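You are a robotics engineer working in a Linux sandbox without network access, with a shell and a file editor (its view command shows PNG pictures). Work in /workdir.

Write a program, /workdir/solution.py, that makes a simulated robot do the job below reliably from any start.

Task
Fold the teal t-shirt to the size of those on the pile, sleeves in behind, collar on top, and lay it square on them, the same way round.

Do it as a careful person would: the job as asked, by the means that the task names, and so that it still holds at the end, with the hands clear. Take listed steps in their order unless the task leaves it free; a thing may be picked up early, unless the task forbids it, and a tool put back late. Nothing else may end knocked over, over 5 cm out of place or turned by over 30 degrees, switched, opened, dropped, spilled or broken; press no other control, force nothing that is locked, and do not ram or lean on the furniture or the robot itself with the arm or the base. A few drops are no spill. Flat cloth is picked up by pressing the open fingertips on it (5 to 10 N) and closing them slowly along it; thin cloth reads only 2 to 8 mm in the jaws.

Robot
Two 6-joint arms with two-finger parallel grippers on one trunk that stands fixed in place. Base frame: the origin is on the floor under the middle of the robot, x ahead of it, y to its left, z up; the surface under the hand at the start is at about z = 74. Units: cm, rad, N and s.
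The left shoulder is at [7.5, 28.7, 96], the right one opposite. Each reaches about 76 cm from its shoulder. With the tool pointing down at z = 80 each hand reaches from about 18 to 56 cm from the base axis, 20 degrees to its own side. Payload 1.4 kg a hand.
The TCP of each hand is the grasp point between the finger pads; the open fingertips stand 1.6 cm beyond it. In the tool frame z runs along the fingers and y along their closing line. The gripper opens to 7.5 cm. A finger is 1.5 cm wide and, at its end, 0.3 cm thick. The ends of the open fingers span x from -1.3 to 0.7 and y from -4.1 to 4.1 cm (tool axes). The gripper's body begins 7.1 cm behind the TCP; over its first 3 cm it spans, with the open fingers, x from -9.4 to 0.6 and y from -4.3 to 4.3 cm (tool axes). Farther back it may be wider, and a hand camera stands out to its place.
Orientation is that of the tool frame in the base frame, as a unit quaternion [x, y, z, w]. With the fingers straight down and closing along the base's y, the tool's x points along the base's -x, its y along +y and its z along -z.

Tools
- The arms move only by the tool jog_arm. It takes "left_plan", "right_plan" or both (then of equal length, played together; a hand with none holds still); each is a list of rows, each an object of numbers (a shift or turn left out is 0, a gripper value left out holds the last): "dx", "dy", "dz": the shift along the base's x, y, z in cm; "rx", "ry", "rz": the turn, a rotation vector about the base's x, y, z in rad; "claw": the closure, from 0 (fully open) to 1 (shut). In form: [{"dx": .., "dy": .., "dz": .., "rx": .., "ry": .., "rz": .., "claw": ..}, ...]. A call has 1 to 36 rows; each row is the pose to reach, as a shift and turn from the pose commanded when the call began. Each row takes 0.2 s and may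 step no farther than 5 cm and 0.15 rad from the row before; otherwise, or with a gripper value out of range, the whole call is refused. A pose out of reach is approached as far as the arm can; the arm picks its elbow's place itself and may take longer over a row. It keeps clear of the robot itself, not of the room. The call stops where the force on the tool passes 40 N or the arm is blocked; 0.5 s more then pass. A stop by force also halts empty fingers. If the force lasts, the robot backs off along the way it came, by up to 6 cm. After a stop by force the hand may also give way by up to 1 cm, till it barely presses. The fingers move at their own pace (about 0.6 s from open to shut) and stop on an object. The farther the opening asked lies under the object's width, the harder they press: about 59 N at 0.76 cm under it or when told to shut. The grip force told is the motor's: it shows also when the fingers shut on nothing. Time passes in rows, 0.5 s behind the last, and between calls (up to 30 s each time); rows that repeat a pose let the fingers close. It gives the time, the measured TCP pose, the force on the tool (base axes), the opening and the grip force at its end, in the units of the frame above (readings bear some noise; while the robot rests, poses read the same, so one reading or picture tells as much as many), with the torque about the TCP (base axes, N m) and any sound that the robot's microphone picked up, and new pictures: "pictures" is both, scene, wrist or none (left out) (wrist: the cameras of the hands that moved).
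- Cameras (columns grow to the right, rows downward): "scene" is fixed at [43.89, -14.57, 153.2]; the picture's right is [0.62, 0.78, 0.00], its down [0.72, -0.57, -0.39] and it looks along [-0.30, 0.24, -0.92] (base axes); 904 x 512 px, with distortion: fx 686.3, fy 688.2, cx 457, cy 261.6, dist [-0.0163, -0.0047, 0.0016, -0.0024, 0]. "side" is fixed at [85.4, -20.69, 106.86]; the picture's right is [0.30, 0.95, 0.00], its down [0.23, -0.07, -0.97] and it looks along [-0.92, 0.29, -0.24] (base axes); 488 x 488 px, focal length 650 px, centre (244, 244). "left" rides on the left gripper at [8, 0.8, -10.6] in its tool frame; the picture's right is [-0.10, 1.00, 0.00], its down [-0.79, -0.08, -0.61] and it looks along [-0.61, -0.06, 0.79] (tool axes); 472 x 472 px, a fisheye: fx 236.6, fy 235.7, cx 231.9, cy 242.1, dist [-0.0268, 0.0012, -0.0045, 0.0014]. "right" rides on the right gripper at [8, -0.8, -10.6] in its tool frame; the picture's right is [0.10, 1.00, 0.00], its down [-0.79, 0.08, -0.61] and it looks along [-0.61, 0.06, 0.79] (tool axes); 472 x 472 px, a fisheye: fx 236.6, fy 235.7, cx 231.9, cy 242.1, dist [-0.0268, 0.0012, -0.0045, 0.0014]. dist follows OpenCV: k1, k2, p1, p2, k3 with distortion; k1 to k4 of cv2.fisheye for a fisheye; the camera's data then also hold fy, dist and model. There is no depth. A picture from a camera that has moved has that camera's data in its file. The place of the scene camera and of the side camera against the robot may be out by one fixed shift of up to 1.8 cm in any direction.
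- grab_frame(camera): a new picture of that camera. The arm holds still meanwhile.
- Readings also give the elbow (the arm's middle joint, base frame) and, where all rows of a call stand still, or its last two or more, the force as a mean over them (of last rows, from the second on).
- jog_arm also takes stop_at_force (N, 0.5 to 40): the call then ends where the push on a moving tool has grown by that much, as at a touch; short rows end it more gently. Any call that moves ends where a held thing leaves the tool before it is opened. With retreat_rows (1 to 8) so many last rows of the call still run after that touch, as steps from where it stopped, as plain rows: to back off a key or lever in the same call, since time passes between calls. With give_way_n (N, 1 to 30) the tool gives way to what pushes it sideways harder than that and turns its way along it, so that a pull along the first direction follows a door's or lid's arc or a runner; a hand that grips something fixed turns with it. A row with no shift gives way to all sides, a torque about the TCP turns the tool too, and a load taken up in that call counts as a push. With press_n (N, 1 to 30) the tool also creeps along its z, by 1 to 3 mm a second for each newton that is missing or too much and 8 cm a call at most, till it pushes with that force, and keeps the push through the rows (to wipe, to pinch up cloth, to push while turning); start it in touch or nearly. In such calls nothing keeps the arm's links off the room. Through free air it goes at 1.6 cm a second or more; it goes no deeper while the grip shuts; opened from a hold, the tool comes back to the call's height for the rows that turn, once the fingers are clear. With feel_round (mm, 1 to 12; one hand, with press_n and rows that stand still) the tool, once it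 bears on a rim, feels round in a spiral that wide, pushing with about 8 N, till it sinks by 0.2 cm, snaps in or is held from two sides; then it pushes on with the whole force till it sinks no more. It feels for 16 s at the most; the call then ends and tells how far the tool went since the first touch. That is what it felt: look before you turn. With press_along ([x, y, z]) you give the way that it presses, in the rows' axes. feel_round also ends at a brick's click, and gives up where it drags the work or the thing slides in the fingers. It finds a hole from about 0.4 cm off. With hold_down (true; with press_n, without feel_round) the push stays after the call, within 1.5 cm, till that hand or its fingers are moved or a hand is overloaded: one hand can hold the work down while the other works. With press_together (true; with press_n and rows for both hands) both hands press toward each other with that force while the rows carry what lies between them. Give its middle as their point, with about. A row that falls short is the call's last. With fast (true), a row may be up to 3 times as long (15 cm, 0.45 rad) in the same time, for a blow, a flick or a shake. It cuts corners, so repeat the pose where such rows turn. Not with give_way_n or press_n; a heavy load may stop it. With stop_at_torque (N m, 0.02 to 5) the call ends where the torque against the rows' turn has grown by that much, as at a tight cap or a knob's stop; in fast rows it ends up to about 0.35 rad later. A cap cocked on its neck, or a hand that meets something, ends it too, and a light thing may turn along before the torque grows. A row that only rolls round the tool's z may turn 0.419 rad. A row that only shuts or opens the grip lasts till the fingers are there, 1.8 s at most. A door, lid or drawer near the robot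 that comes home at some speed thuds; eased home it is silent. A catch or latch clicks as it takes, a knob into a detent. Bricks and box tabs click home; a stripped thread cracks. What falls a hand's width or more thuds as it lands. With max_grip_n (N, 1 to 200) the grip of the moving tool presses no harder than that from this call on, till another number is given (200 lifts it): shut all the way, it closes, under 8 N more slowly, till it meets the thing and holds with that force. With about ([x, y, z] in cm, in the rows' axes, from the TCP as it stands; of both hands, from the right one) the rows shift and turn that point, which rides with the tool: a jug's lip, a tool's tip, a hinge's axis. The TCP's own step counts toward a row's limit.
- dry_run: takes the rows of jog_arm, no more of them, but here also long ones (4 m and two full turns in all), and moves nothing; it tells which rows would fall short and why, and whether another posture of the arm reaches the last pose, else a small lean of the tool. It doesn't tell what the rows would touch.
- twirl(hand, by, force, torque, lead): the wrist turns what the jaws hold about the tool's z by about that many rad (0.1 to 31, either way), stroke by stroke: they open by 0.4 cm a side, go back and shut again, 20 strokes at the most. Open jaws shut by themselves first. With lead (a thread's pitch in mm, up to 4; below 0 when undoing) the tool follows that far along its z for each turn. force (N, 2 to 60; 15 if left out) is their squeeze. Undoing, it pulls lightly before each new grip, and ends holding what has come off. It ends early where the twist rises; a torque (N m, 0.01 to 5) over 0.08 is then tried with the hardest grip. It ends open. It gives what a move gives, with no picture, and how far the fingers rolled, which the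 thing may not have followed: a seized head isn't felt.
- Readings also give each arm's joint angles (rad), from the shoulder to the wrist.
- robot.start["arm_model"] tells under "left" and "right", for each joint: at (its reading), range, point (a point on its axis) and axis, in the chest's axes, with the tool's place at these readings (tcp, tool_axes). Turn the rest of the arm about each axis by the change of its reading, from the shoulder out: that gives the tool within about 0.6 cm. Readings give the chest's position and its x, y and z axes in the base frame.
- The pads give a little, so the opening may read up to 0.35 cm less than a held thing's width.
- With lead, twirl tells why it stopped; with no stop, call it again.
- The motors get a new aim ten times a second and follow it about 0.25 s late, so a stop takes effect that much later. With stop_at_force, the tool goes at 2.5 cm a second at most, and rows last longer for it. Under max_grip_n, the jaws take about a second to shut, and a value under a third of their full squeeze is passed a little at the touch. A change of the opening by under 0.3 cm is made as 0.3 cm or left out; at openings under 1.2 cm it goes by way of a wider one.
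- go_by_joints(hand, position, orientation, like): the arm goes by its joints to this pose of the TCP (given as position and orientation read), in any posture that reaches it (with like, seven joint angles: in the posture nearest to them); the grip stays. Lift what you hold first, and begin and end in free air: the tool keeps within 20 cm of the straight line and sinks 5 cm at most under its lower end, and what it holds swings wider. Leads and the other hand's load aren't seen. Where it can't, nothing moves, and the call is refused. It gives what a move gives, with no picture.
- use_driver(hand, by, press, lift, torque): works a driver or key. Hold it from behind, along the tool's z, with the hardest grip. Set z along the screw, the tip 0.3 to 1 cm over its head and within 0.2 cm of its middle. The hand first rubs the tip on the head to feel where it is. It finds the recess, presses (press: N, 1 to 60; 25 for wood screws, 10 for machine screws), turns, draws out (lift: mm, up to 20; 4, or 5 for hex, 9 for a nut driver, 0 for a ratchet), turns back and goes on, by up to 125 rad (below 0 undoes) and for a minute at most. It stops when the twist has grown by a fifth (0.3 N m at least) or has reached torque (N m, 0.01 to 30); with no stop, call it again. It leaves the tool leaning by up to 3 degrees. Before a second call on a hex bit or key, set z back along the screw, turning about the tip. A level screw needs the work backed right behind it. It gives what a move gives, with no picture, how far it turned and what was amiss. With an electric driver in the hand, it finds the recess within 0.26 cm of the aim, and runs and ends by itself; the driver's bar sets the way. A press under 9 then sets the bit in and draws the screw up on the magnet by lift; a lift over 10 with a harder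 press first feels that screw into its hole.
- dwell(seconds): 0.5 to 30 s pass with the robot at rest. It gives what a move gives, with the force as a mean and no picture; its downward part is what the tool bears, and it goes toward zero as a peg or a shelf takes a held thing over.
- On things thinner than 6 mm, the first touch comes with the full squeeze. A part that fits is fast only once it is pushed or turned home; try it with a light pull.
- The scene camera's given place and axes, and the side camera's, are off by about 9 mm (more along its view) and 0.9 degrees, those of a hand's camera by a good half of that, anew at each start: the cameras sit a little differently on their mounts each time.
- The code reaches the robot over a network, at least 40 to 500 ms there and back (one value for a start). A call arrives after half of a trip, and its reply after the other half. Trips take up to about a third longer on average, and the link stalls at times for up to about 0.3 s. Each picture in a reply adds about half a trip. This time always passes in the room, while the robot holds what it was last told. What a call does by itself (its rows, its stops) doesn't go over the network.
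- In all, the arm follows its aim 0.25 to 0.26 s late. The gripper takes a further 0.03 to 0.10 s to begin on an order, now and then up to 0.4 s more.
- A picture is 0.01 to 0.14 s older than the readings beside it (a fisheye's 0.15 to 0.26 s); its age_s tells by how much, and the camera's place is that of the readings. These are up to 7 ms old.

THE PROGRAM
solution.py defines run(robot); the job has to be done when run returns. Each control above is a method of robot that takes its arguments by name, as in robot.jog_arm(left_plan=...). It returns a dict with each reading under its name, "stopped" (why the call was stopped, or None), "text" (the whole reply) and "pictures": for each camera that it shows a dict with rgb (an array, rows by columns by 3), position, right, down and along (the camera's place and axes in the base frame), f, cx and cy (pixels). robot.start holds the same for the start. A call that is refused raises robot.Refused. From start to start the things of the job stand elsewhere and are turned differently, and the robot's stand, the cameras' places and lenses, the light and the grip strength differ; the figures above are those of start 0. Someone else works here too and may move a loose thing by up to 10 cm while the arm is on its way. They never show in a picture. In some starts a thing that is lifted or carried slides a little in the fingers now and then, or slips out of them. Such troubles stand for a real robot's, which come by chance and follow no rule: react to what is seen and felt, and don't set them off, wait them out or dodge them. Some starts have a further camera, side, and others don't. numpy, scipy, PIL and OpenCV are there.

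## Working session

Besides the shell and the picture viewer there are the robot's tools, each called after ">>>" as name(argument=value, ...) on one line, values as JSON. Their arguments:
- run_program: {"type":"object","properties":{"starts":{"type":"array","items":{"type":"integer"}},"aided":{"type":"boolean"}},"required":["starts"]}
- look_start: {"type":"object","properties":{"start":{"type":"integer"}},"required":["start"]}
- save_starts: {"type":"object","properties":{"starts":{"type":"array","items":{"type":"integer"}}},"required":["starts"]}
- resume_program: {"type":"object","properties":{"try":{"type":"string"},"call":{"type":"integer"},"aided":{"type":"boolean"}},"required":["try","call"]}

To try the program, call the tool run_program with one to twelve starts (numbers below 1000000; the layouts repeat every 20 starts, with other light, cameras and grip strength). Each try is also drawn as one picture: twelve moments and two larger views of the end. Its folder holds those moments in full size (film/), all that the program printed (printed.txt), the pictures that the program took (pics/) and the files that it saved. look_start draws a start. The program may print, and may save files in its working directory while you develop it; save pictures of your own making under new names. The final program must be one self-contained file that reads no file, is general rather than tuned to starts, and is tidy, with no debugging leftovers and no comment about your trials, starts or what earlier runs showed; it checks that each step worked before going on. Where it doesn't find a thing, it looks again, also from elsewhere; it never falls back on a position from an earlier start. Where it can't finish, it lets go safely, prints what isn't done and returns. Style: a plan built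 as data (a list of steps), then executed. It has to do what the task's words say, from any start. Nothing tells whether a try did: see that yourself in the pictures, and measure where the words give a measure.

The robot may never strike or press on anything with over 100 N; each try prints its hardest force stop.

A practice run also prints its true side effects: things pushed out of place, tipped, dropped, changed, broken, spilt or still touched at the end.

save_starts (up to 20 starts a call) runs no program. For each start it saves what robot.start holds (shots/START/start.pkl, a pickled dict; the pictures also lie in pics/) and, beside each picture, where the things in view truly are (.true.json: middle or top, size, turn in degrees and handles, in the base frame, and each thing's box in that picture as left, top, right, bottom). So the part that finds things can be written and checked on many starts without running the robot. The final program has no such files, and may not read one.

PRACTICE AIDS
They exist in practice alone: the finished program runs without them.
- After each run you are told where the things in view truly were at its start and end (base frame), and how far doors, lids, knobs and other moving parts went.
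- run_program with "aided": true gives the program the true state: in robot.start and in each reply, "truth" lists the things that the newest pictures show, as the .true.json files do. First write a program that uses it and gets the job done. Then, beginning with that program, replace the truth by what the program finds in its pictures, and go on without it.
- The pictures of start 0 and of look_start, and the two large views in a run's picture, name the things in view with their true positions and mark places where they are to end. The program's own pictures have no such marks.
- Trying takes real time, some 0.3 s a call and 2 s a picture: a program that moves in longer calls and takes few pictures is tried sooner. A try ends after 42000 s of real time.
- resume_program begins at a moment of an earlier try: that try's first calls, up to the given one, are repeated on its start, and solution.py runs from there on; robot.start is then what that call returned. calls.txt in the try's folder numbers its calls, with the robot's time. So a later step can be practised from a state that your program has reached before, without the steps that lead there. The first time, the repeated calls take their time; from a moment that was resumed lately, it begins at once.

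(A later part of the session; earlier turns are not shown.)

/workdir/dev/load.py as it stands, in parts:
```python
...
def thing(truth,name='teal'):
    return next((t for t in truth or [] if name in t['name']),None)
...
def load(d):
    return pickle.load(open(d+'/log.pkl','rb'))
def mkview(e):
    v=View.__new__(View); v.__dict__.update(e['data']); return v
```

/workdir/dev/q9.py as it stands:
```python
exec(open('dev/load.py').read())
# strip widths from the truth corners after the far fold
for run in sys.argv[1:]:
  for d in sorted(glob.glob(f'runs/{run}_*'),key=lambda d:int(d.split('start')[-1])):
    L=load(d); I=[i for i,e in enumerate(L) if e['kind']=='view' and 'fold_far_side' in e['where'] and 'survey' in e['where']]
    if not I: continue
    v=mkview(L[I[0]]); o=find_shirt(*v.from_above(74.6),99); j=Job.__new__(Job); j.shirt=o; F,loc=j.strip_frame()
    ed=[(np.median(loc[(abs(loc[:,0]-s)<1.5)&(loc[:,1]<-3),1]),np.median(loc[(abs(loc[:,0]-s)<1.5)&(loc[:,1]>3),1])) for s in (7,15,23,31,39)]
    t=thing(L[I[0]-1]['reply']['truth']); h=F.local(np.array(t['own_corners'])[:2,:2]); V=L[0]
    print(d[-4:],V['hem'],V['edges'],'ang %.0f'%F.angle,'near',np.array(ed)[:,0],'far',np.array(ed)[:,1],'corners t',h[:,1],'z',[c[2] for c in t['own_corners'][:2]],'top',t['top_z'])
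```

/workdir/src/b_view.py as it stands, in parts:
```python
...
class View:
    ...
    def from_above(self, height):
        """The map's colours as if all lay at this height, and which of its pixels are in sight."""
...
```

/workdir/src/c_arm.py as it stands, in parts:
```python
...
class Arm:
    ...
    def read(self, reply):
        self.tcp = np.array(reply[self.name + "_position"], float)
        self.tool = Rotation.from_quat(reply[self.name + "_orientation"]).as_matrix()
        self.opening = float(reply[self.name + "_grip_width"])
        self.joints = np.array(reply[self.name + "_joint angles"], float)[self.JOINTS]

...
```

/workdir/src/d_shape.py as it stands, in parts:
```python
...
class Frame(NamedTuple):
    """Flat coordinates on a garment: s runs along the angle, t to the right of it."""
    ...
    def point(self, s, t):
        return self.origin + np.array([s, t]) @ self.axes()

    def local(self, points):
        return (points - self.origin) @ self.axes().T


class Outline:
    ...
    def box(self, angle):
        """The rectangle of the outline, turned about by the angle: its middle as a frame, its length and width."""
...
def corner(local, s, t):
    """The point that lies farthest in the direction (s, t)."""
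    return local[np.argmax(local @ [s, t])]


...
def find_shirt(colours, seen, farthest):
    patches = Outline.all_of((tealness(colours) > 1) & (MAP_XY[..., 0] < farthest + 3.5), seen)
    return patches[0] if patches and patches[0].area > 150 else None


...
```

View /workdir/view/m.jpg

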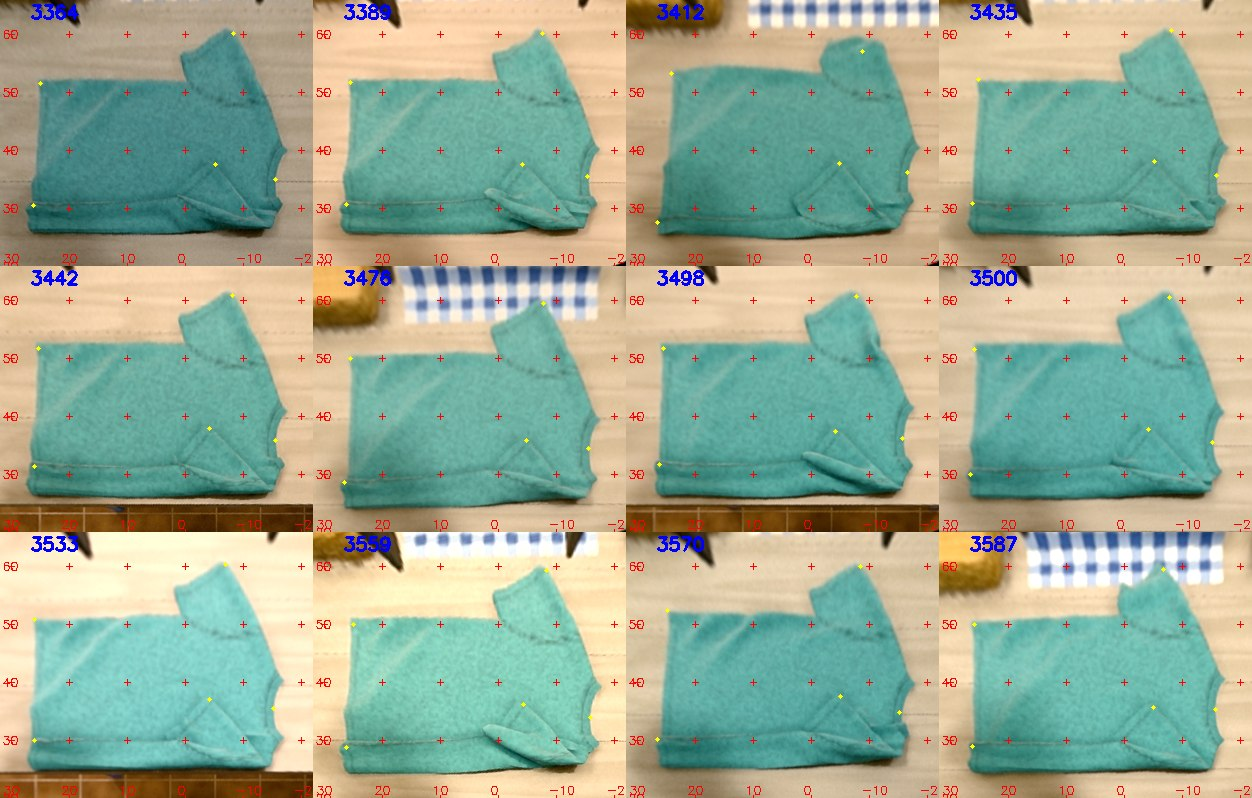

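```bash
cd /workdir; python dev/q9.py 023 | cut -c1-200; cat > dev/v5.py <<'E'
exec(open('dev/load.py').read())
# packet after the half fold: truth corners and hem corners in the packet's frame; outline widths at several heights
for run in sys.argv[1:]:
  for d in sorted(glob.glob(f'runs/{run}_*'),key=lambda d:int(d.split('start')[-1])):
    L=load(d); I=[i for i,e in enumerate(L) if e['kind']=='view' and 'fold_in_half' in e['where'] and 'survey' in e['where']]
    if not I: continue
    v=mkview(L[I[0]]); t=thing(L[I[0]-1]['reply']['truth'])
    o=find_shirt(*v.from_above(76.0),99); box,l,w=o.box(90); loc=box.local(o.points)
    F=Frame(np.array([t['neck'][0],box.point(-l/2,0)[1]]),box.angle); loc=F.local(o.points)
    ed=np.array([(np.median(loc[(abs(loc[:,0]-s)<1)&(loc[:,1]<-3),1]),np.median(loc[(abs(loc[:,0]-s)<1)&(loc[:,1]>3),1])) for s in (3,8,13,17)])
    c=F.local(np.array(t['corners'])[:,:2]); c=np.array([corner(c,a,b) for a,b in((1,-1),(1,1),(-1,1),(-1,-1))])
    print(d[-4:],'near',ed[:,0],'far',ed[:,1],'true corners',' '.join('%4.1f,%5.1f'%tuple(p) for p in c),'hem',F.local(np.array(t['own_corners'])[:2,:2]).ravel(),'top',t['top_z'])
E
python dev/v5.py 023 024 | cut -c1-220; grep -h "lay_out\|slip\|held" runs/024_start3412/log.txt | head -14 | cut -c1-250
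```

```text
3124 [-2.2, 5.8, 3.7] [9.2, 9.3] ang 86 near [-10.2 -10.  -10.   -9.8  -9.2] far [8.6 8.5 8.3 8.2 8. ] corners t [-4.   0.3] z [75.7, 75.3] top 77.8
3149 [-2.2, 5.8, 3.7] [9.2, 9.3] ang 86 near [-10.5 -10.3 -10.2  -9.8  -9.6] far [9.  8.8 8.6 8.3 8. ] corners t [-4.   1.7] z [75.4, 75.9] top 77.1
3172 [-2.2, 5.8, 3.7] [9.2, 9.3] ang 88 near [-10.1  -9.7  -9.8  -9.1  -9.1] far [8.5 8.2 7.9 7.7 7.4] corners t [-3.9 -0.2] z [75.1, 75.5] top 77.9
3195 [-2.2, 5.8, 3.7] [9.2, 9.3] ang 86 near [-10.6 -10.6 -10.5 -10.3  -9.9] far [8.1 8.1 7.9 7.6 7.5] corners t [-4.4  0.5] z [75.3, 75.3] top 77.7
3202 [-2.2, 5.8, 3.7] [9.2, 9.3] ang 87 near [-10.1  -9.6  -9.7  -9.1  -8.7] far [10.1  9.7  9.3  9.3  8.7] corners t [-3.3  4. ] z [75.4, 76.2] top 77.2
3236 [-2.2, 5.8, 3.7] [9.2, 9.3] ang 89 near [-8.5 -8.3 -8.1 -8.  -7.8] far [8.5 8.5 8.1 8.  7.5] corners t [-2.3 -0.7] z [75.4, 75.9] top 77.8
3258 [-2.2, 5.8, 3.7] [9.2, 9.3] ang 86 near [-10.2 -10.  -10.3  -9.9  -9.7] far [8.1 8.1 7.8 7.8 8.1] corners t [-4.1  2.3] z [75.5, 75.7] top 77.2
3260 [-2.2, 5.8, 3.7] [9.2, 9.3] ang 88 near [-10.6 -10.2 -10.   -9.8  -9.4] far [7.9 7.8 7.5 7.2 6.8] corners t [-3.6 -0.2] z [75.1, 75.6] top 77.2
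3293 [-2.2, 5.8, 3.7] [9.2, 9.3] ang 85 near [-10.4 -10.   -8.8  -8.9  -9.3] far [8.9 8.4 8.  7.6 6.7] corners t [-4.2 -1.1] z [75.6, 75.4] top 77.2
3319 [-2.2, 5.8, 3.7] [9.2, 9.3] ang 87 near [-10.2  -9.7  -9.9  -9.3  -9.4] far [8.7 8.3 8.2 8.  7.6] corners t [-4.   1.6] z [75.8, 75.6] top 77.1
3330 [-2.2, 5.8, 3.7] [9.2, 9.3] ang 85 near [-10.5 -10.2 -10.4 -10.1  -9.8] far [8.  7.8 7.5 7.5 7.5] corners t [-4.1 -0. ] z [75.5, 75.3] top 77.3
3347 [-2.2, 5.8, 3.7] [9.2, 9.3] ang 91 near [-10.5  -9.9  -9.8  -9.3  -8.9] far [8.8 8.3 8.2 7.7 7.5] corners t [-3.9 -1. ] z [75.4, 75.9] top 77.9
3124 near [-12.4 -12.9 -12.4 -11.8] far [6.9 6.8 6.9 6.4] true corners 21.8,-11.4 22.3,  6.0 -0.5,  5.6  0.3,-12.2 hem [16.6 -5.3 16.8 -1. ] top 77.5
3149 near [-13.3 -13.9 -14.1  -7.3] far [6.8 6.6 6.2 7. ] true corners 17.0,-13.4 19.4,  6.3  0.2,  6.3 -0.4,-12.4 hem [16.5 -6.5 16.4 -0.9] top 79.9
3172 near [ -9.7 -10.5 -11.   -8. ] far [9.5 8.5 9.  8.7] true corners 15.2,-11.3 18.8,  8.3  1.6,  8.8  0.4, -8.7 hem [18.4 -2.3 17.2  0.8] top 79.7
3195 near [-13.6 -14.4 -14.  -13.6] far [6.2 6.1 6.3 6. ] true corners 21.8,-12.8 22.5,  6.1  0.1,  5.7  0.2,-13.0 hem [16.1 -6.6 16.6 -1.4] top 77.6
3202 near [-14.  -14.4 -14.3 -13.7] far [6.4 6.3 6.2 6.6] true corners 22.5,-12.8 21.3,  7.4  0.2,  5.5  0.5,-14.3 hem [16.  -7.2 15.3 -1.2] top 78.0
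3236 near [-12.7 -13.2 -13.2 -13. ] far [3.5 3.5 3.5 3.8] true corners 23.4, -9.6 22.9,  8.2  1.7,  6.4  2.1, -9.9 hem [19.2 -3.7 17.6 -1.8] top 77.7
3258 near [-12.8 -13.3 -13.2 -12.7] far [6.5 6.4 6.6 6.3] true corners 23.3,-10.9 23.1,  7.2  1.1,  6.2  0.9,-12.5 hem [16.1 -5.8 16.2 -0.3] top 77.9
3260 near [-13.  -13.7 -13.7 -13.5] far [5.8 5.5 5.5 5. ] true corners 17.5,-13.2 22.5,  5.2  0.1,  5.4  0.3,-12.2 hem [15.9 -5.6 15.6 -1.9] top 80.4
3319 near [-12.6 -13.2 -13.2 -13. ] far [6.2 6.1 6.3 6.2] true corners 21.7,-11.9 21.7,  6.5  0.5,  5.9  0.3,-12.7 hem [17.1 -7.6 16.7 -2.8] top 77.8
3330 near [-13.9 -14.4 -14.1 -13.5] far [5.  5.2 4.9 4.9] true corners 22.2,-11.6 21.7,  5.9  0.5,  5.0  0.2,-13.5 hem [16.8 -7.5 16.7 -3.4] top 77.4
3347 near [-7.7 -8.5 -8.  -7.2] far [14.5 15.2 16.  16. ] true corners 18.7,-10.0 18.8,  9.0 -2.4,  7.0 -2.3,-11.3 hem [14.4 -4.8 13.7 -2.3] top 77.3
3364 near [-12.5 -13.2 -12.7 -12.4] far [8.3 8.1 8.2 7.8] true corners 21.7,-11.8 22.1,  8.1  0.3,  7.7  0.8,-12.3 hem [18.1 -7.  17.   3.5] top 77.5
3389 near [-13.  -13.5 -13.  -12.3] far [7.2 7.2 7.2 6.7] true corners 22.3,-10.3 21.8,  8.0  0.3,  7.3  0.7,-12.4 hem [17.7 -7.2 17.3  1.4] top 77.3
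3412 near [-12.  -11.7 -11.8 -11.4] far [10.6 10.4 10.5  9.6] true corners 18.8,-11.6 22.5, 11.3  1.1, 10.8  1.2,-11.0 hem [18.9 -9.2 18.   6.7] top 78.3
3435 near [-13.2 -13.5 -13.4 -13. ] far [6.6 6.5 6.5 6.3] true corners 22.3,-11.6 22.0,  7.5  0.7,  6.9  0.6,-12.8 hem [17.6 -8.3 17.6  0.1] top 77.5
3442 near [-12.8 -13.9 -13.6 -13. ] far [7.7 7.9 7.9 7.7] true corners 21.9,-11.2 21.8,  7.4  0.4,  7.4  0.8,-12.6 hem [18.1 -7.  18.2  3.3] top 77.8
3476 near [-11.5 -12.5 -12.  -11.5] far [7.5 7.8 7.8 7.5] true corners 22.9, -9.6 22.1,  8.7  0.2,  7.8  1.1,-11.1 hem [18.2 -5.4 16.1  2.5] top 77.6
3498 near [-12.  -12.6 -12.3 -11.7] far [7.5 7.4 7.4 6.8] true corners 22.3,-10.6 23.1,  6.9  0.0,  6.9  0.4,-11.6 hem [17.2 -5.5 16.9  2.1] top 77.5
3500 near [-12.3 -12.8 -12.6 -12. ] far [7.2 7.  6.9 6.4] true corners 22.2,-10.8 22.5,  7.5  0.3,  6.8  0.1,-11.9 hem [17.  -7.1 16.   1.5] top 77.7
3533 near [-12.9 -13.6 -13.2 -12.8] far [6.9 6.8 6.6 6.5] true corners 22.1,-11.0 22.7,  8.0  0.6,  6.3 -0.2,-11.6 hem [16.  -7.9 16.3 -3.1] top 77.3
3559 near [-12.3 -13.5 -12.8 -12.3] far [8.5 8.5 8.5 8. ] true corners 22.0,-11.3 22.2,  8.7  0.3,  8.2  0.4,-11.9 hem [18.  -7.3 17.5  2.5] top 77.5
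3570 near [-12.6 -13.2 -12.5 -12.2] far [9.5 9.3 9.3 8.8] true corners 21.8,-10.8 21.0,  9.5  0.4,  8.8  0.9,-12.2 hem [18.3 -7.  17.2  3.8] top 77.6
3587 near [-12.5 -12.8 -12.5 -12. ] far [7.  7.2 7.  5.7] true corners 18.9,-11.6 22.1,  5.5  0.2,  6.6  0.1,-12.0 hem [16.6 -6.9 16.1 -1.4] top 79.9
10 jog_arm lay_out/pinch/move/jog t=12.0 real=43 stop=None | l n=16 p=[37.24, 11.38, 81.86] F=[-2.8, 2.3, 1.3] w=4.49 g=0.0 | r n=16 p=[22.37, -21.33, 82.4] F=[0.0, -0.9, 0.8] w=5.0 g=0.1
11 jog_arm lay_out/pinch/move/jog t=12.8 real=45 stop=None | l n=1 p=[38.34, 11.2, 81.63] F=[-3.3, 2.9, 0.6] w=4.49 g=0.0 | r n=1 p=[22.22, -21.26, 81.19] F=[0.2, -0.3, 1.6] w=5.0 g=0.0
12 grab_frame lay_out/pinch/view t=None real=47 stop=None
  # slip {'name': 'left', 'slip': [-0.01, -0.96, 0.13], 'doubt': 0.0, 'goal': [37.17, 11.52, 74.2]}
13 grab_frame lay_out/pinch/view t=None real=48 stop=None
  # slip {'name': 'right', 'slip': [-0.25, 0.43, 0.05], 'doubt': 0.0, 'goal': [22.43, -21.88, 74.2]}
14 jog_arm lay_out/pinch/move/jog t=15.4 real=110 stop=None | l n=9 p=[38.47, 12.13, 75.86] F=[0.5, -1.9, 13.7] w=4.49 g=0.1 | r n=9 p=[22.25, -21.76, 75.82] F=[-4.9, 3.6, 28.5] w=4.94 g=0.0
15 jog_arm lay_out/pinch/move/jog t=16.4 real=151 stop=None | l n=2 p=[37.66, 12.56, 75.92] F=[1.3, -1.4, 8.0] w=0.17 g=53.0 | r n=2 p=[24.36, -21.61, 75.91] F=[-0.5, 0.0, 23.3] w=0.27 g=52.9
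  # held {'widths': {'left': 0.17, 'right': 0.27}}
16 jog_arm lay_out/move/jog t=20.2 real=287 stop=None | l n=16 p=[53.59, 24.68, 114.41] F=[-2.4, 0.1, -2.0] w=0.15 g=53.4 | r n=16 p=[54.96, -13.49, 113.99] F=[-4.6, -1.1, -4.0] w=0.25 g=52.8
17 jog_arm lay_out/move/jog t=24.6 real=426 stop=None | l n=19 p=[29.52, 24.93, 77.18] F=[-1.6, 1.2, 1.4] w=0.15 g=53.0 | r n=19 p=[29.08, -13.29, 76.64] F=[0.5, 0.0, 1.5] w=0.25 g=52.8
18 jog_arm lay_out/let_go/move/jog t=26.5 real=468 stop=None | l n=7 p=[32.57, 24.82, 86.42] F=[-0.1, 1.8, -1.3] w=3.55 g=0.2 | r n=7 p=[28.11, -12.84, 86.27] F=[-0.2, 0.9, -2.0] w=3.46 g=0.1
19 jog_arm lay_out/look_at_shirt/survey/move/jog t=30.4 real=478 stop=None | l n=16 p=[33.89, 35.76, 94.4] F=[-2.8, -1.1, -1.5] w=7.5 g=0.1 | r n=16 p=[29.78, -1.68, 102.4] F=[0.0, -4.3, -2.7] w=7.46 g=0.1
20 grab_frame lay_out/look_at_shirt/survey/view t=None real=479 stop=None
```

```bash
cd /workdir; cat > dev/v6.py <<'E'
exec(open('dev/load.py').read())
np.set_printoptions(precision=2)
for d in sorted(glob.glob('runs/02[234]_*')):
    L=load(d)
    for i,e in enumerate(L):
        if e['kind']=='jog_arm' and 'slide_pile' in e['where']:
            r=e['reply']; q=Rotation.from_quat(r['right_orientation']).as_matrix()
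            tip=np.array(r['right_position'])+1.6*q[:,2]
            if tip[2]<78: print(d[-4:],'tip',tip,'F',r['right_wrist_force'],'J',r['right_joint angles'],'tiltY %.2f'%q[2,1],(r['stopped'] or '')[:20])
            if r['stopped']:
                for row in e['args']['right_plan'][:6]: print({k:round(v,2) for k,v in row.items()})
                print([x['errors']*57.3 for x in L[:i] if x['kind']=='view' and x['name']=='right'][-1])
E
python dev/v6.py | cut -c1-200; grep "chosen\|unreach" runs/024_*/log.txt | cut -c15-170 | grep -v "'choice': \[0, [0-9]*\]" | head -40
```

```text
2884 tip [ 37.65 -54.13  75.21] F [0.3, -0.2, 1.5] J [-0.784, 1.084, 0.0, 1.117, 1.164, 1.408, 0.553] tiltY 0.02 
2884 tip [ 34.97 -45.17  75.13] F [-0.5, -0.1, 1.7] J [-0.695, 0.962, 0.0, 1.464, 1.084, 1.311, 0.548] tiltY 0.02 
2909 tip [ 51.53 -47.98  75.37] F [-5.2, 2.8, 0.7] J [-0.449, 1.047, 0.0, 1.091, 0.901, 1.571, 0.944] tiltY 0.08 
2909 tip [ 49.14 -39.57  75.02] F [1.0, -0.4, 0.3] J [-0.375, 1.166, 0.0, 0.948, 1.19, 1.377, 0.894] tiltY -0.01 
2932 tip [ 36.95 -52.87  74.77] F [-0.4, -1.2, 0.7] J [-0.878, 0.991, 0.0, 1.382, 1.007, 1.243, 0.939] tiltY -0.00 
2955 tip [ 40.63 -48.52  75.  ] F [-0.3, 0.4, 0.8] J [-0.712, 1.129, 0.0, 1.121, 1.211, 1.257, 0.785] tiltY -0.01 
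2962 tip [ 42.95 -53.94  75.15] F [0.2, -1.1, 1.1] J [-0.681, 1.021, 0.0, 1.176, 0.984, 1.487, 0.794] tiltY 0.03 
3018 tip [ 43.69 -47.55  75.1 ] F [0.9, -0.6, 0.7] J [-0.642, 1.21, 0.0, 0.937, 1.285, 1.26, 0.78] tiltY 0.01 
3020 tip [ 46.22 -52.79  75.29] F [0.0, -0.4, 1.6] J [-0.639, 0.988, 0.0, 1.234, 0.902, 1.478, 1.157] tiltY 0.06 
3020 tip [ 47.92 -40.15  74.59] F [0.3, 0.2, 1.0] J [-0.431, 1.264, 0.0, 0.829, 1.299, 1.265, 0.73] tiltY 0.05 
3053 tip [ 47.85 -53.37  75.28] F [0.6, 0.4, 0.7] J [-0.583, 0.997, 0.0, 1.19, 0.869, 1.593, 1.091] tiltY 0.07 
3053 tip [ 47.03 -41.13  74.96] F [1.2, -0.3, 1.2] J [-0.41, 1.121, 0.0, 1.038, 1.166, 1.412, 0.838] tiltY -0.03 
3079 tip [ 40.56 -54.01  75.02] F [0.7, -1.0, 0.5] J [-0.806, 0.96, 0.0, 1.363, 0.92, 1.319, 1.117] tiltY 0.02 
3079 tip [ 44.37 -42.42  75.16] F [0.6, 0.3, 0.4] J [-0.515, 1.197, 0.0, 0.967, 1.293, 1.267, 0.672] tiltY 0.03 
3090 tip [ 49.41 -53.31  75.53] F [-5.7, 3.4, 0.9] J [-0.55, 1.065, 0.0, 1.045, 0.902, 1.574, 0.717] tiltY 0.08 
3124 tip [ 37.61 -54.16  75.1 ] F [-0.3, 0.1, 1.4] J [-0.785, 1.087, 0.0, 1.117, 1.162, 1.405, 0.55] tiltY 0.02 
3124 tip [ 34.92 -43.88  75.29] F [-0.2, -0.8, 1.5] J [-0.674, 0.927, 0.0, 1.525, 1.049, 1.299, 0.578] tiltY 0.02 
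3149 tip [ 51.71 -47.97  75.4 ] F [-5.7, 2.5, -0.5] J [-0.449, 1.072, 0.0, 1.042, 0.935, 1.564, 0.918] tiltY 0.08 
3172 tip [ 36.69 -53.07  74.58] F [-0.6, 0.2, 1.2] J [-0.888, 0.991, 0.0, 1.391, 0.997, 1.241, 0.942] tiltY -0.01 
3172 tip [ 40.5  -42.25  75.08] F [0.8, -0.2, 0.8] J [-0.576, 0.977, 0.0, 1.403, 1.042, 1.267, 0.82] tiltY -0.01 
3195 tip [ 41.5  -48.49  75.19] F [1.1, 0.3, 0.7] J [-0.707, 1.14, 0.0, 1.091, 1.22, 1.243, 0.833] tiltY -0.02 
3202 tip [ 43.25 -53.77  75.02] F [0.6, -0.2, 0.7] J [-0.675, 1.018, 0.0, 1.187, 0.967, 1.484, 0.803] tiltY 0.04 
3236 tip [ 36.98 -55.52  75.02] F [-0.3, -0.2, 1.2] J [-0.805, 1.063, 0.0, 1.145, 1.119, 1.433, 0.497] tiltY 0.03 
3236 tip [ 33.4  -44.23  75.07] F [0.9, 0.0, 1.3] J [-0.707, 0.859, 0.0, 1.651, 0.955, 1.312, 0.576] tiltY 0.03 
3258 tip [ 45.47 -47.13  75.24] F [-0.1, 0.2, 0.7] J [-0.574, 1.087, 0.0, 1.096, 1.112, 1.368, 0.909] tiltY 0.00 
3260 tip [ 46.87 -52.83  75.14] F [0.1, -0.7, 0.8] J [-0.627, 1.014, 0.0, 1.185, 0.923, 1.489, 1.154] tiltY 0.05 
3260 tip [ 48.5  -40.15  74.68] F [0.0, 0.0, 0.5] J [-0.38, 1.1, 0.0, 1.079, 1.077, 1.393, 0.806] tiltY 0.04 
3319 tip [ 39.99 -53.6   75.04] F [-0.1, -0.7, 0.5] J [-0.756, 0.853, 0.0, 1.513, 0.808, 1.457, 1.201] tiltY 0.01 
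3319 tip [ 43.97 -41.67  75.13] F [0.5, -0.8, 1.5] J [-0.517, 1.134, 0.0, 1.098, 1.211, 1.248, 0.74] tiltY 0.02 
3330 tip [ 48.77 -53.31  75.58] F [-4.9, 2.7, -0.2] J [-0.552, 1.056, 0.0, 1.058, 0.911, 1.581, 0.668] tiltY 0.06 
3347 tip [ 32.05 -52.87  75.92] F [-0.7, 0.6, 1.2] J [-0.836, 1.009, 0.0, 1.283, 1.187, 1.435, 0.353] tiltY 0.01 
3364 tip [ 37.93 -54.16  75.  ] F [0.6, -0.4, 1.2] J [-0.775, 1.096, 0.0, 1.098, 1.168, 1.414, 0.543] tiltY 0.02 
3364 tip [ 34.47 -44.73  75.27] F [0.6, -0.3, 1.3] J [-0.695, 0.937, 0.0, 1.506, 1.065, 1.311, 0.543] tiltY 0.02 
3364 tip [ 32.02 -40.66  75.18] F [0.3, -0.9, 1.6] J [-0.7, 0.759, 0.0, 1.873, 0.831, 1.246, 0.733] tiltY 0.01 
3389 tip [ 51.4  -47.92  74.97] F [-5.5, 2.5, -0.2] J [-0.449, 1.056, 0.0, 1.091, 0.901, 1.571, 0.944] tiltY 0.08 
3412 tip [ 36.4  -52.29  74.04] F [0.4, -1.2, 0.8] J [-0.873, 0.979, 0.0, 1.435, 0.958, 1.253, 0.897] tiltY 0.01 
3435 tip [ 40.37 -48.63  75.2 ] F [0.2, 1.1, 0.9] J [-0.721, 1.112, 0.0, 1.147, 1.201, 1.253, 0.806] tiltY -0.02 
3442 tip [ 44.16 -53.77  75.29] F [0.9, -0.8, 0.8] J [-0.665, 1.044, 0.0, 1.124, 1.005, 1.48, 0.833] tiltY 0.04 
3442 tip [ 42.   -42.02  74.84] F [0.4, -0.6, 0.4] J [-0.56, 1.009, 0.0, 1.351, 1.04, 1.239, 0.813] tiltY 0.03 
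3476 tip [ 36.36 -55.28  74.97] F [0.7, -0.1, 1.6] J [-0.812, 1.037, 0.0, 1.203, 1.086, 1.429, 0.489] tiltY 0.03 
3476 tip [ 36.09 -54.32  74.16] F [-2.0, 2.1, 1.6] J [-0.799, 1.019, 0.0, 1.271, 1.037, 1.431, 0.503] tiltY 0.03 stopped in row 3 (ri
{'dx': 0.58, 'dy': 1.07, 'dz': 1.94, 'rx': -0.04, 'ry': -0.04, 'rz': 0.01, 'claw': 0.0}
{'dx': 0.2, 'dy': 2.56, 'dz': 1.92, 'rx': -0.03, 'ry': -0.04, 'rz': 0.01, 'claw': 0.0}
{'dx': 0.3, 'dy': 4.37, 'dz': 1.91, 'rx': -0.03, 'ry': -0.04, 'rz': 0.0, 'claw': 0.0}
{'dx': 0.4, 'dy': 6.18, 'dz': 1.91, 'rx': -0.03, 'ry': -0.04, 'rz': -0.01, 'claw': 0.0}
{'dx': 0.53, 'dy': 7.99, 'dz': 1.92, 'rx': -0.02, 'ry': -0.04, 'rz': -0.02, 'claw': 0.0}
{'dx': 0.66, 'dy': 9.8, 'dz': 1.93, 'rx': -0.02, 'ry': -0.04, 'rz': -0.02, 'claw': 0.0}
[-0.02  3.6   0.6   0.29 -0.18  0.09]
3498 tip [ 45.31 -47.56  75.28] F [-0.8, -0.7, 0.8] J [-0.586, 1.087, 0.0, 1.096, 1.114, 1.365, 0.923] tiltY -0.00 
3498 tip [ 42.32 -43.41  75.  ] F [-0.2, -0.1, 0.6] J [-0.545, 1.157, 0.0, 1.052, 1.271, 1.309, 0.654] tiltY -0.01 
3500 tip [ 46.71 -53.14  75.34] F [-0.6, 0.2, 1.9] J [-0.639, 1.002, 0.0, 1.203, 0.909, 1.477, 1.152] tiltY 0.06 
3500 tip [ 48.33 -40.5   74.98] F [0.9, -0.1, 1.6] J [-0.394, 1.082, 0.0, 1.101, 1.066, 1.381, 0.812] tiltY 0.05 
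3533 tip [ 48.09 -53.78  75.22] F [-3.3, 2.4, -0.3] J [-0.586, 0.995, 0.0, 1.196, 0.845, 1.592, 1.086] tiltY 0.08 
3559 tip [ 40.32 -54.01  75.3 ] F [0.5, -0.3, 0.8] J [-0.812, 0.937, 0.0, 1.396, 0.904, 1.321, 1.145] tiltY 0.02 
3559 tip [ 44.25 -41.9   75.03] F [0.8, 0.2, 0.9] J [-0.513, 1.162, 0.0, 1.045, 1.241, 1.258, 0.737] tiltY 0.01 
3570 tip [ 48.65 -53.05  75.52] F [-4.3, 1.7, 0.9] J [-0.552, 1.045, 0.0, 1.082, 0.897, 1.574, 0.679] tiltY 0.07 
3587 tip [ 31.65 -53.26  75.92] F [1.0, 0.5, 0.5] J [-0.841, 1.014, 0.0, 1.272, 1.196, 1.447, 0.323] tiltY 0.01 
3587 tip [ 28.47 -41.44  76.2 ] F [0.7, 0.1, 0.9] J [-0.796, 0.773, 0.0, 1.868, 0.946, 1.258, 0.623] tiltY -0.03 
3364/log.txt:  # chosen {'choice': [0, [-70, 20], [72, 24]]}
3364/log.txt:  # chosen {'choice': [[-160, 28], [-15, 24]]}
3389/log.txt:  # chosen {'choice': [0, [-70, 20], [72, 24]]}
3389/log.txt:  # unreachable {'choice': [180, 35], 'why': 'the right hand cannot reach [ 51. -48.  84.]'}
3389/log.txt:  # chosen {'choice': [[-160, 28], [-15, 24]]}
3412/log.txt:  # chosen {'choice': [0, [-70, 20], [72, 24]]}
3412/log.txt:  # chosen {'choice': [[-160, 28], [-15, 24]]}
3435/log.txt:  # chosen {'choice': [0, [-70, 20], [72, 24]]}
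3435/log.txt:  # chosen {'choice': [[-145, 28], [-35, 24]]}
3442/log.txt:  # chosen {'choice': [0, [-70, 20], [72, 24]]}
3442/log.txt:  # unreachable {'choice': [180, 35], 'why': 'the right hand cannot reach [ 44. -53.  84.]'}
3442/log.txt:  # chosen {'choice': [[-145, 28], [-35, 24]]}
3476/log.txt:  # chosen {'choice': [0, [-70, 20], [72, 24]]}
3498/log.txt:  # chosen {'choice': [0, [-70, 20], [72, 24]]}
3498/log.txt:  # chosen {'choice': [[-160, 28], [-15, 24]]}
3500/log.txt:  # chosen {'choice': [0, [-70, 20], [72, 24]]}
3500/log.txt:  # unreachable {'choice': [180, 35], 'why': 'the right hand cannot reach [ 47. -52.  84.]'}
3500/log.txt:  # chosen {'choice': [[-160, 28], [-15, 24]]}
3533/log.txt:  # chosen {'choice': [0, [-70, 20], [72, 24]]}
3533/log.txt:  # unreachable {'choice': [180, 35], 'why': 'the right hand cannot reach [ 48. -53.  84.]'}
3533/log.txt:  # chosen {'choice': [[-160, 28], [-15, 24]]}
3559/log.txt:  # chosen {'choice': [0, [-70, 20], [72, 24]]}
3559/log.txt:  # chosen {'choice': [[-165, 32], [-10, 28]]}
3570/log.txt:  # chosen {'choice': [0, [-70, 20], [72, 24]]}
3570/log.txt:  # unreachable {'choice': [180, 35], 'why': 'the right hand cannot reach [ 49. -53.  84.]'}
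3570/log.txt:  # chosen {'choice': [[-145, 28], [-35, 24]]}
3587/log.txt:  # chosen {'choice': [0, [-70, 20], [72, 24]]}
3587/log.txt:  # chosen {'choice': [[-160, 28], [-15, 24]]}
```

View /workdir/runs/024_start3476/film.png

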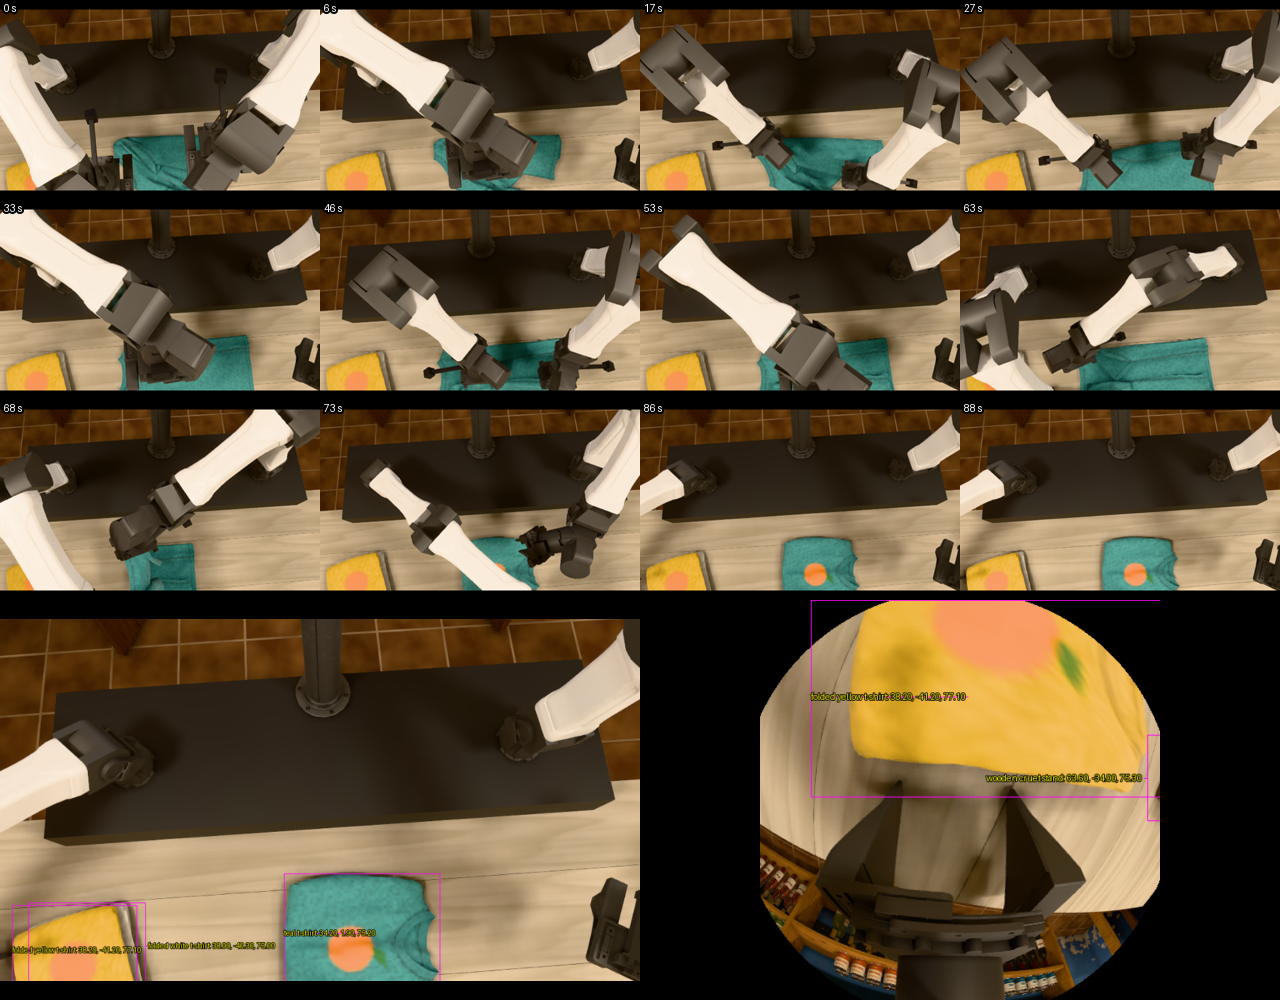

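```bash
cd /workdir; python dev/zw.py 250 scene,right 0,1,2 3500 3533 3364 3498; cat > dev/v7.py <<'E'
exec(open('dev/load.py').read())
for d in sorted(glob.glob(f'runs/{sys.argv[1]}_*')):
    L=load(d); o=[]
    for e in L:
        if e['kind']=='jog_arm' and 'carry_over' in e['where'] and 'survey' not in e['where']:
            r=e['reply']; t=thing(r.get('truth'))
            if r['left_grip_width']<2 and t:
                own=np.array(t['own_corners'])
                o.append('w %.2f %.2f z %.0f/%.0f hemz %.0f %.0f'%(r['left_grip_width'],r['right_grip_width'],r['left_position'][2],r['right_position'][2],own[0,2],own[1,2]))
    print(d[-4:],' | '.join(o))
E
python dev/v7.py 024
```

```text
3364 w 0.70 0.65 z 77/77 hemz 74 74 | w 0.68 0.65 z 96/94 hemz 93 91 | w 0.65 0.62 z 101/99 hemz 97 96 | w 0.65 0.59 z 91/88 hemz 87 85 | w 0.65 0.59 z 84/82 hemz 81 79
3389 w 0.68 0.84 z 75/77 hemz 75 74 | w 0.66 0.76 z 95/95 hemz 94 91 | w 0.62 0.76 z 98/99 hemz 98 95 | w 0.62 0.74 z 88/88 hemz 88 83 | w 0.62 0.74 z 81/82 hemz 81 79
3412 w 0.71 0.86 z 76/77 hemz 76 74 | w 0.71 0.84 z 95/94 hemz 95 91 | w 0.67 0.80 z 100/98 hemz 99 96 | w 0.67 0.80 z 89/87 hemz 89 85 | w 0.67 0.80 z 83/81 hemz 83 79
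3435 w 1.20 0.56 z 75/76 hemz 75 74 | w 0.72 0.44 z 94/94 hemz 94 92 | w 0.68 0.44 z 98/99 hemz 98 96 | w 0.68 0.44 z 88/88 hemz 87 84 | w 0.68 0.44 z 81/81 hemz 81 79
3442 w 0.95 0.53 z 76/77 hemz 75 74 | w 0.76 0.49 z 96/95 hemz 94 92 | w 0.72 0.49 z 100/99 hemz 98 96 | w 0.72 0.49 z 89/88 hemz 87 86 | w 0.72 0.49 z 83/82 hemz 81 79
3476 
3498 w 0.57 0.53 z 76/77 hemz 75 75 | w 0.49 0.53 z 95/94 hemz 92 91 | w 0.46 0.49 z 99/97 hemz 95 94 | w 0.46 0.49 z 89/88 hemz 85 84 | w 0.46 0.49 z 83/81 hemz 80 79
3500 w 0.62 0.47 z 76/77 hemz 74 74 | w 0.62 0.47 z 96/95 hemz 93 81 | w 0.60 0.45 z 100/98 hemz 97 83 | w 0.60 0.45 z 89/87 hemz 87 76 | w 0.60 0.45 z 83/82 hemz 81 77
3533 w 0.77 0.58 z 76/77 hemz 75 75 | w 0.77 0.50 z 96/95 hemz 94 82 | w 0.74 0.50 z 100/98 hemz 98 85 | w 0.74 0.50 z 90/88 hemz 88 78 | w 0.74 0.50 z 84/82 hemz 81 78
3559 w 0.42 0.64 z 76/77 hemz 74 74 | w 0.42 0.61 z 96/95 hemz 93 91 | w 0.42 0.61 z 100/99 hemz 97 95 | w 0.42 0.61 z 89/88 hemz 86 84 | w 0.42 0.61 z 82/82 hemz 80 79
3570 w 1.78 0.73 z 76/76 hemz 75 74 | w 0.66 0.69 z 95/96 hemz 94 93 | w 0.65 0.68 z 99/99 hemz 98 96 | w 0.65 0.45 z 88/88 hemz 87 85 | w 0.65 0.45 z 82/82 hemz 81 79
3587 w 0.53 0.88 z 76/76 hemz 75 75 | w 0.45 0.85 z 97/95 hemz 75 94 | w 0.42 0.80 z 102/99 hemz 79 98 | w 0.42 0.78 z 91/87 hemz 78 85 | w 0.42 0.78 z 86/81 hemz 78 79
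```

View /workdir/view/s.jpg

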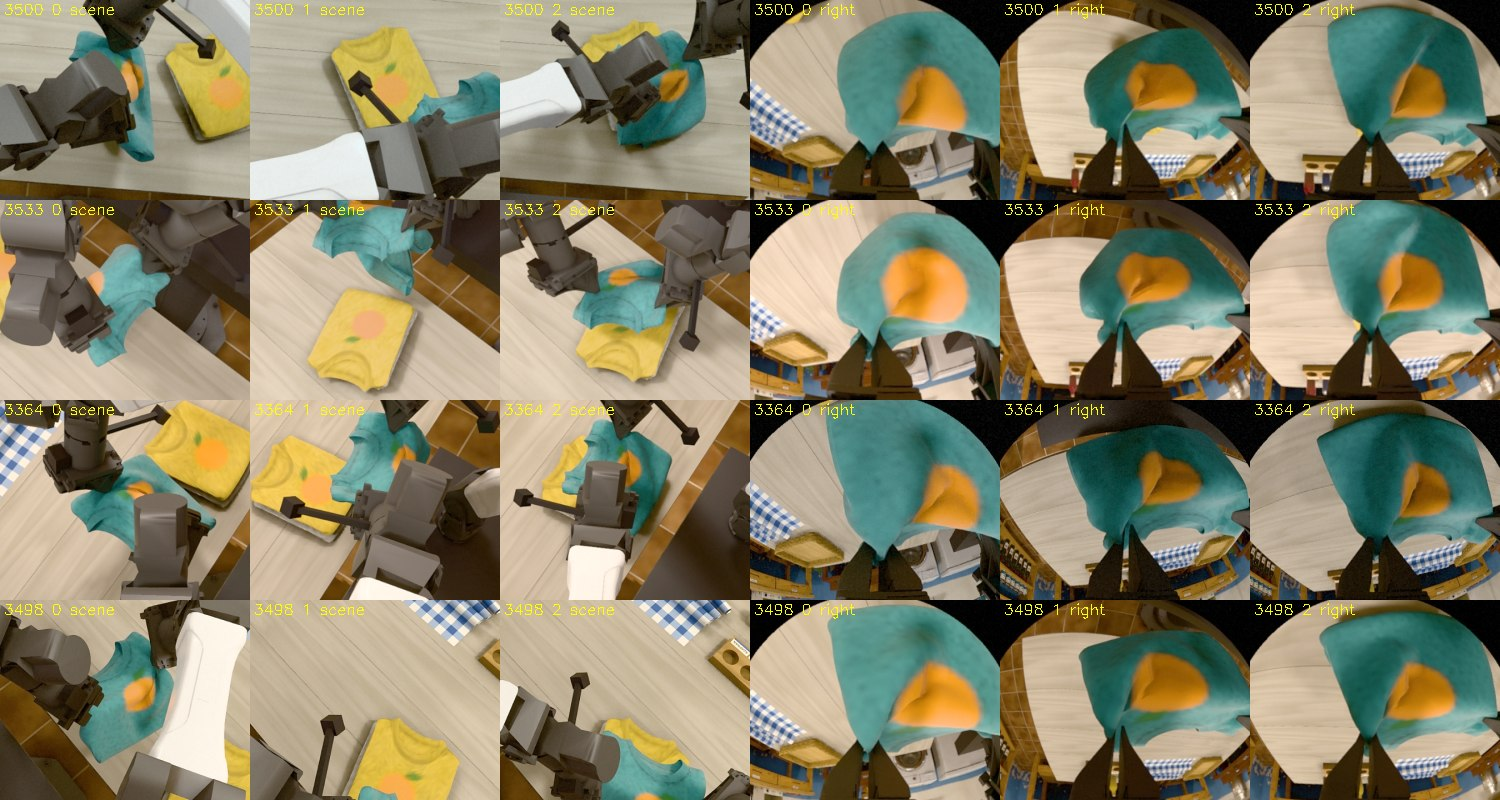

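```bash
cd /workdir; cat > dev/v8.py <<'E'
exec(open('dev/load.py').read())
# collar end profile against the print's middle, after the half fold
for run in sys.argv[1:]:
  for d in sorted(glob.glob(f'runs/{run}_*'),key=lambda d:int(d.split('start')[-1])):
    L=load(d); I=[i for i,e in enumerate(L) if e['kind']=='view' and ('fold_in_half' in e['where'] or 'smooth' in e['where']) and 'survey' in e['where']]
    for i in I:
        v=mkview(L[i]); t=thing(L[i-1]['reply']['truth'])
        o=find_shirt(*v.from_above(75.5),99)
        if not o or not len(o.print): continue
        box,l,w=o.box(90); mark=box.local(o.print); c=(mark.min(0)+mark.max(0))/2
        F=Frame(box.point(mark[:,0].min(),0),box.angle); loc=F.local(o.points)
        prof=np.array([loc[abs(loc[:,1]-t_)<0.8,0].max(initial=-9) for t_ in np.arange(-8,8.1,2)])
        print(d[-4:],'top',t['top_z'],'prof',prof,'mean %.1f'%prof.mean(),'l %.1f'%l,'fold %.1f'%np.percentile(loc[:,0],4),'print t %.1f'%c[1], '*' if t['top_z']>78.5 else '')
E
python dev/v8.py 022 023 024 | cut -c1-200
```

```text
2884 top 77.8 prof [14.8 15.5 16.2 15.5 15.  15.2 16.2 16.2 15.8] mean 15.6 l 23.5 fold -7.5 print t 1.2 
2909 top 77.5 prof [14.8 15.2 16.4 15.7 14.9 14.9 15.6 15.9 15.4] mean 15.4 l 23.6 fold -8.0 print t 1.9 
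2932 top 80.2 prof [11.9 12.  11.6 12.1 12.5 13.1 13.5 13.6 14.3] mean 12.7 l 22.5 fold -8.5 print t 2.2 *
2955 top 77.9 prof [15.6 15.9 16.9 16.4 15.7 15.5 15.8 16.6 15.8] mean 16.0 l 24.5 fold -8.3 print t 1.9 
2962 top 79.4 prof [11.7 11.1 11.  11.8 12.3 12.9 13.7 14.2 14.3] mean 12.6 l 22.5 fold -8.3 print t 0.7 *
3018 top 78.9 prof [10.9 11.4 11.  10.9 11.8 12.5 13.5 13.7 14.2] mean 12.2 l 22.7 fold -8.7 print t 1.0 *
3020 top 79.4 prof [11.8 11.7 10.8 10.9 11.3 12.4 13.2 13.3 12.9] mean 12.0 l 20.9 fold -7.7 print t 1.4 *
3053 top 79.2 prof [10.7 11.  11.1 11.4 12.4 13.2 14.  14.1 13.8] mean 12.4 l 22.0 fold -8.3 print t 0.9 *
3079 top 77.6 prof [15.9 15.8 16.7 16.8 15.7 15.3 15.7 16.3 15.7] mean 16.0 l 22.9 fold -6.7 print t 1.5 
3090 top 77.5 prof [15.1 15.7 16.6 16.3 15.5 15.4 16.2 16.8 15.9] mean 15.9 l 23.7 fold -7.4 print t 1.7 
3124 top 77.5 prof [15.5 15.9 17.  16.5 15.7 15.6 15.9 16.5 15.9] mean 16.1 l 22.8 fold -6.5 print t 1.9 
3149 top 79.9 prof [12.8 12.4 11.5 11.9 12.4 13.6 14.6 15.  15.2] mean 13.3 l 21.7 fold -6.7 print t 1.0 *
3172 top 79.7 prof [11.7 12.2 12.1 12.3 12.3 12.  12.  11.7 11.9] mean 12.0 l 18.4 fold -6.2 print t 1.3 *
3172 top 77.8 prof [15.5 16.2 17.  16.1 15.8 16.1 17.1 17.3 16.3] mean 16.4 l 23.1 fold -6.3 print t 1.5 
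3195 top 77.6 prof [15.2 15.6 16.8 16.6 15.7 15.6 15.8 16.7 16. ] mean 16.0 l 23.2 fold -7.1 print t 2.1 
3202 top 78.0 prof [15.7 16.  16.7 16.  15.3 15.4 15.9 16.2 15. ] mean 15.8 l 22.9 fold -7.0 print t 1.1 
3236 top 77.7 prof [15.2 15.5 16.  16.2 14.8 14.5 15.2 15.2 14.8] mean 15.3 l 21.0 fold -5.5 print t 1.9 
3258 top 77.9 prof [15.9 16.1 16.4 16.9 16.  15.5 15.6 16.4 16.1] mean 16.1 l 23.9 fold -7.8 print t 2.0 
3260 top 80.4 prof [11.7 12.1 12.1 11.8 12.5 13.3 14.  14.4 15.1] mean 13.0 l 22.2 fold -7.6 print t 1.8 *
3319 top 77.8 prof [15.4 16.  17.2 17.  15.9 15.6 16.  16.8 16.2] mean 16.2 l 22.7 fold -6.2 print t 1.7 
3330 top 77.4 prof [15.5 15.8 16.7 16.5 15.5 15.3 15.5 16.2 15.3] mean 15.8 l 22.6 fold -6.5 print t 2.0 
3347 top 77.3 prof [17.9 18.3 19.6 18.8 18.4 18.5 19.1 19.9 20.5] mean 19.0 l 26.4 fold -6.9 print t 2.2 
3347 top 77.3 prof [15.4 15.3 16.3 15.9 15.4 15.5 16.1 16.9 16. ] mean 15.9 l 22.5 fold -6.3 print t 2.2 
3364 top 77.5 prof [15.4 15.9 16.4 16.4 15.5 15.3 15.8 16.6 15.9] mean 15.9 l 22.8 fold -6.7 print t 1.4 
3389 top 77.3 prof [15.8 15.8 16.2 16.8 16.  15.2 15.5 16.8 16.5] mean 16.1 l 22.2 fold -6.0 print t 1.5 
3412 top 78.3 prof [14.4 15.6 16.2 16.1 15.2 15.3 15.9 16.3 15.4] mean 15.6 l 22.4 fold -6.6 print t 2.1 
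3435 top 77.5 prof [15.7 15.8 16.6 16.4 15.5 15.1 15.7 16.2 15.8] mean 15.9 l 22.4 fold -6.5 print t 1.0 
3442 top 77.8 prof [15.8 16.  16.6 15.9 15.5 15.4 16.  16.6 15.9] mean 15.9 l 22.2 fold -6.1 print t 1.5 
3476 top 77.6 prof [16.2 16.  16.8 17.  15.8 15.5 16.  16.5 15.5] mean 16.1 l 23.2 fold -6.8 print t 2.1 
3498 top 77.5 prof [15.5 15.5 16.6 16.6 15.7 15.6 15.9 16.5 15.8] mean 16.0 l 23.2 fold -7.0 print t 1.9 
3500 top 77.7 prof [15.1 15.2 16.3 15.9 15.  15.1 16.  16.6 15.6] mean 15.7 l 22.9 fold -6.9 print t 1.4 
3533 top 77.3 prof [14.8 15.  15.8 16.2 15.5 15.  15.5 16.5 16.5] mean 15.6 l 22.5 fold -6.5 print t 1.8 
3559 top 77.5 prof [15.  15.5 16.2 16.5 15.5 15.  15.8 16.5 15.8] mean 15.8 l 22.8 fold -6.8 print t 1.4 
3570 top 77.6 prof [16.  16.2 17.  16.2 15.8 15.2 15.8 16.5 16. ] mean 16.1 l 22.2 fold -6.0 print t 0.5 
3587 top 79.9 prof [12.8 12.8 11.8 11.8 11.8 12.  12.5 14.2 15.2] mean 12.8 l 21.8 fold -7.2 print t 1.8 *
```

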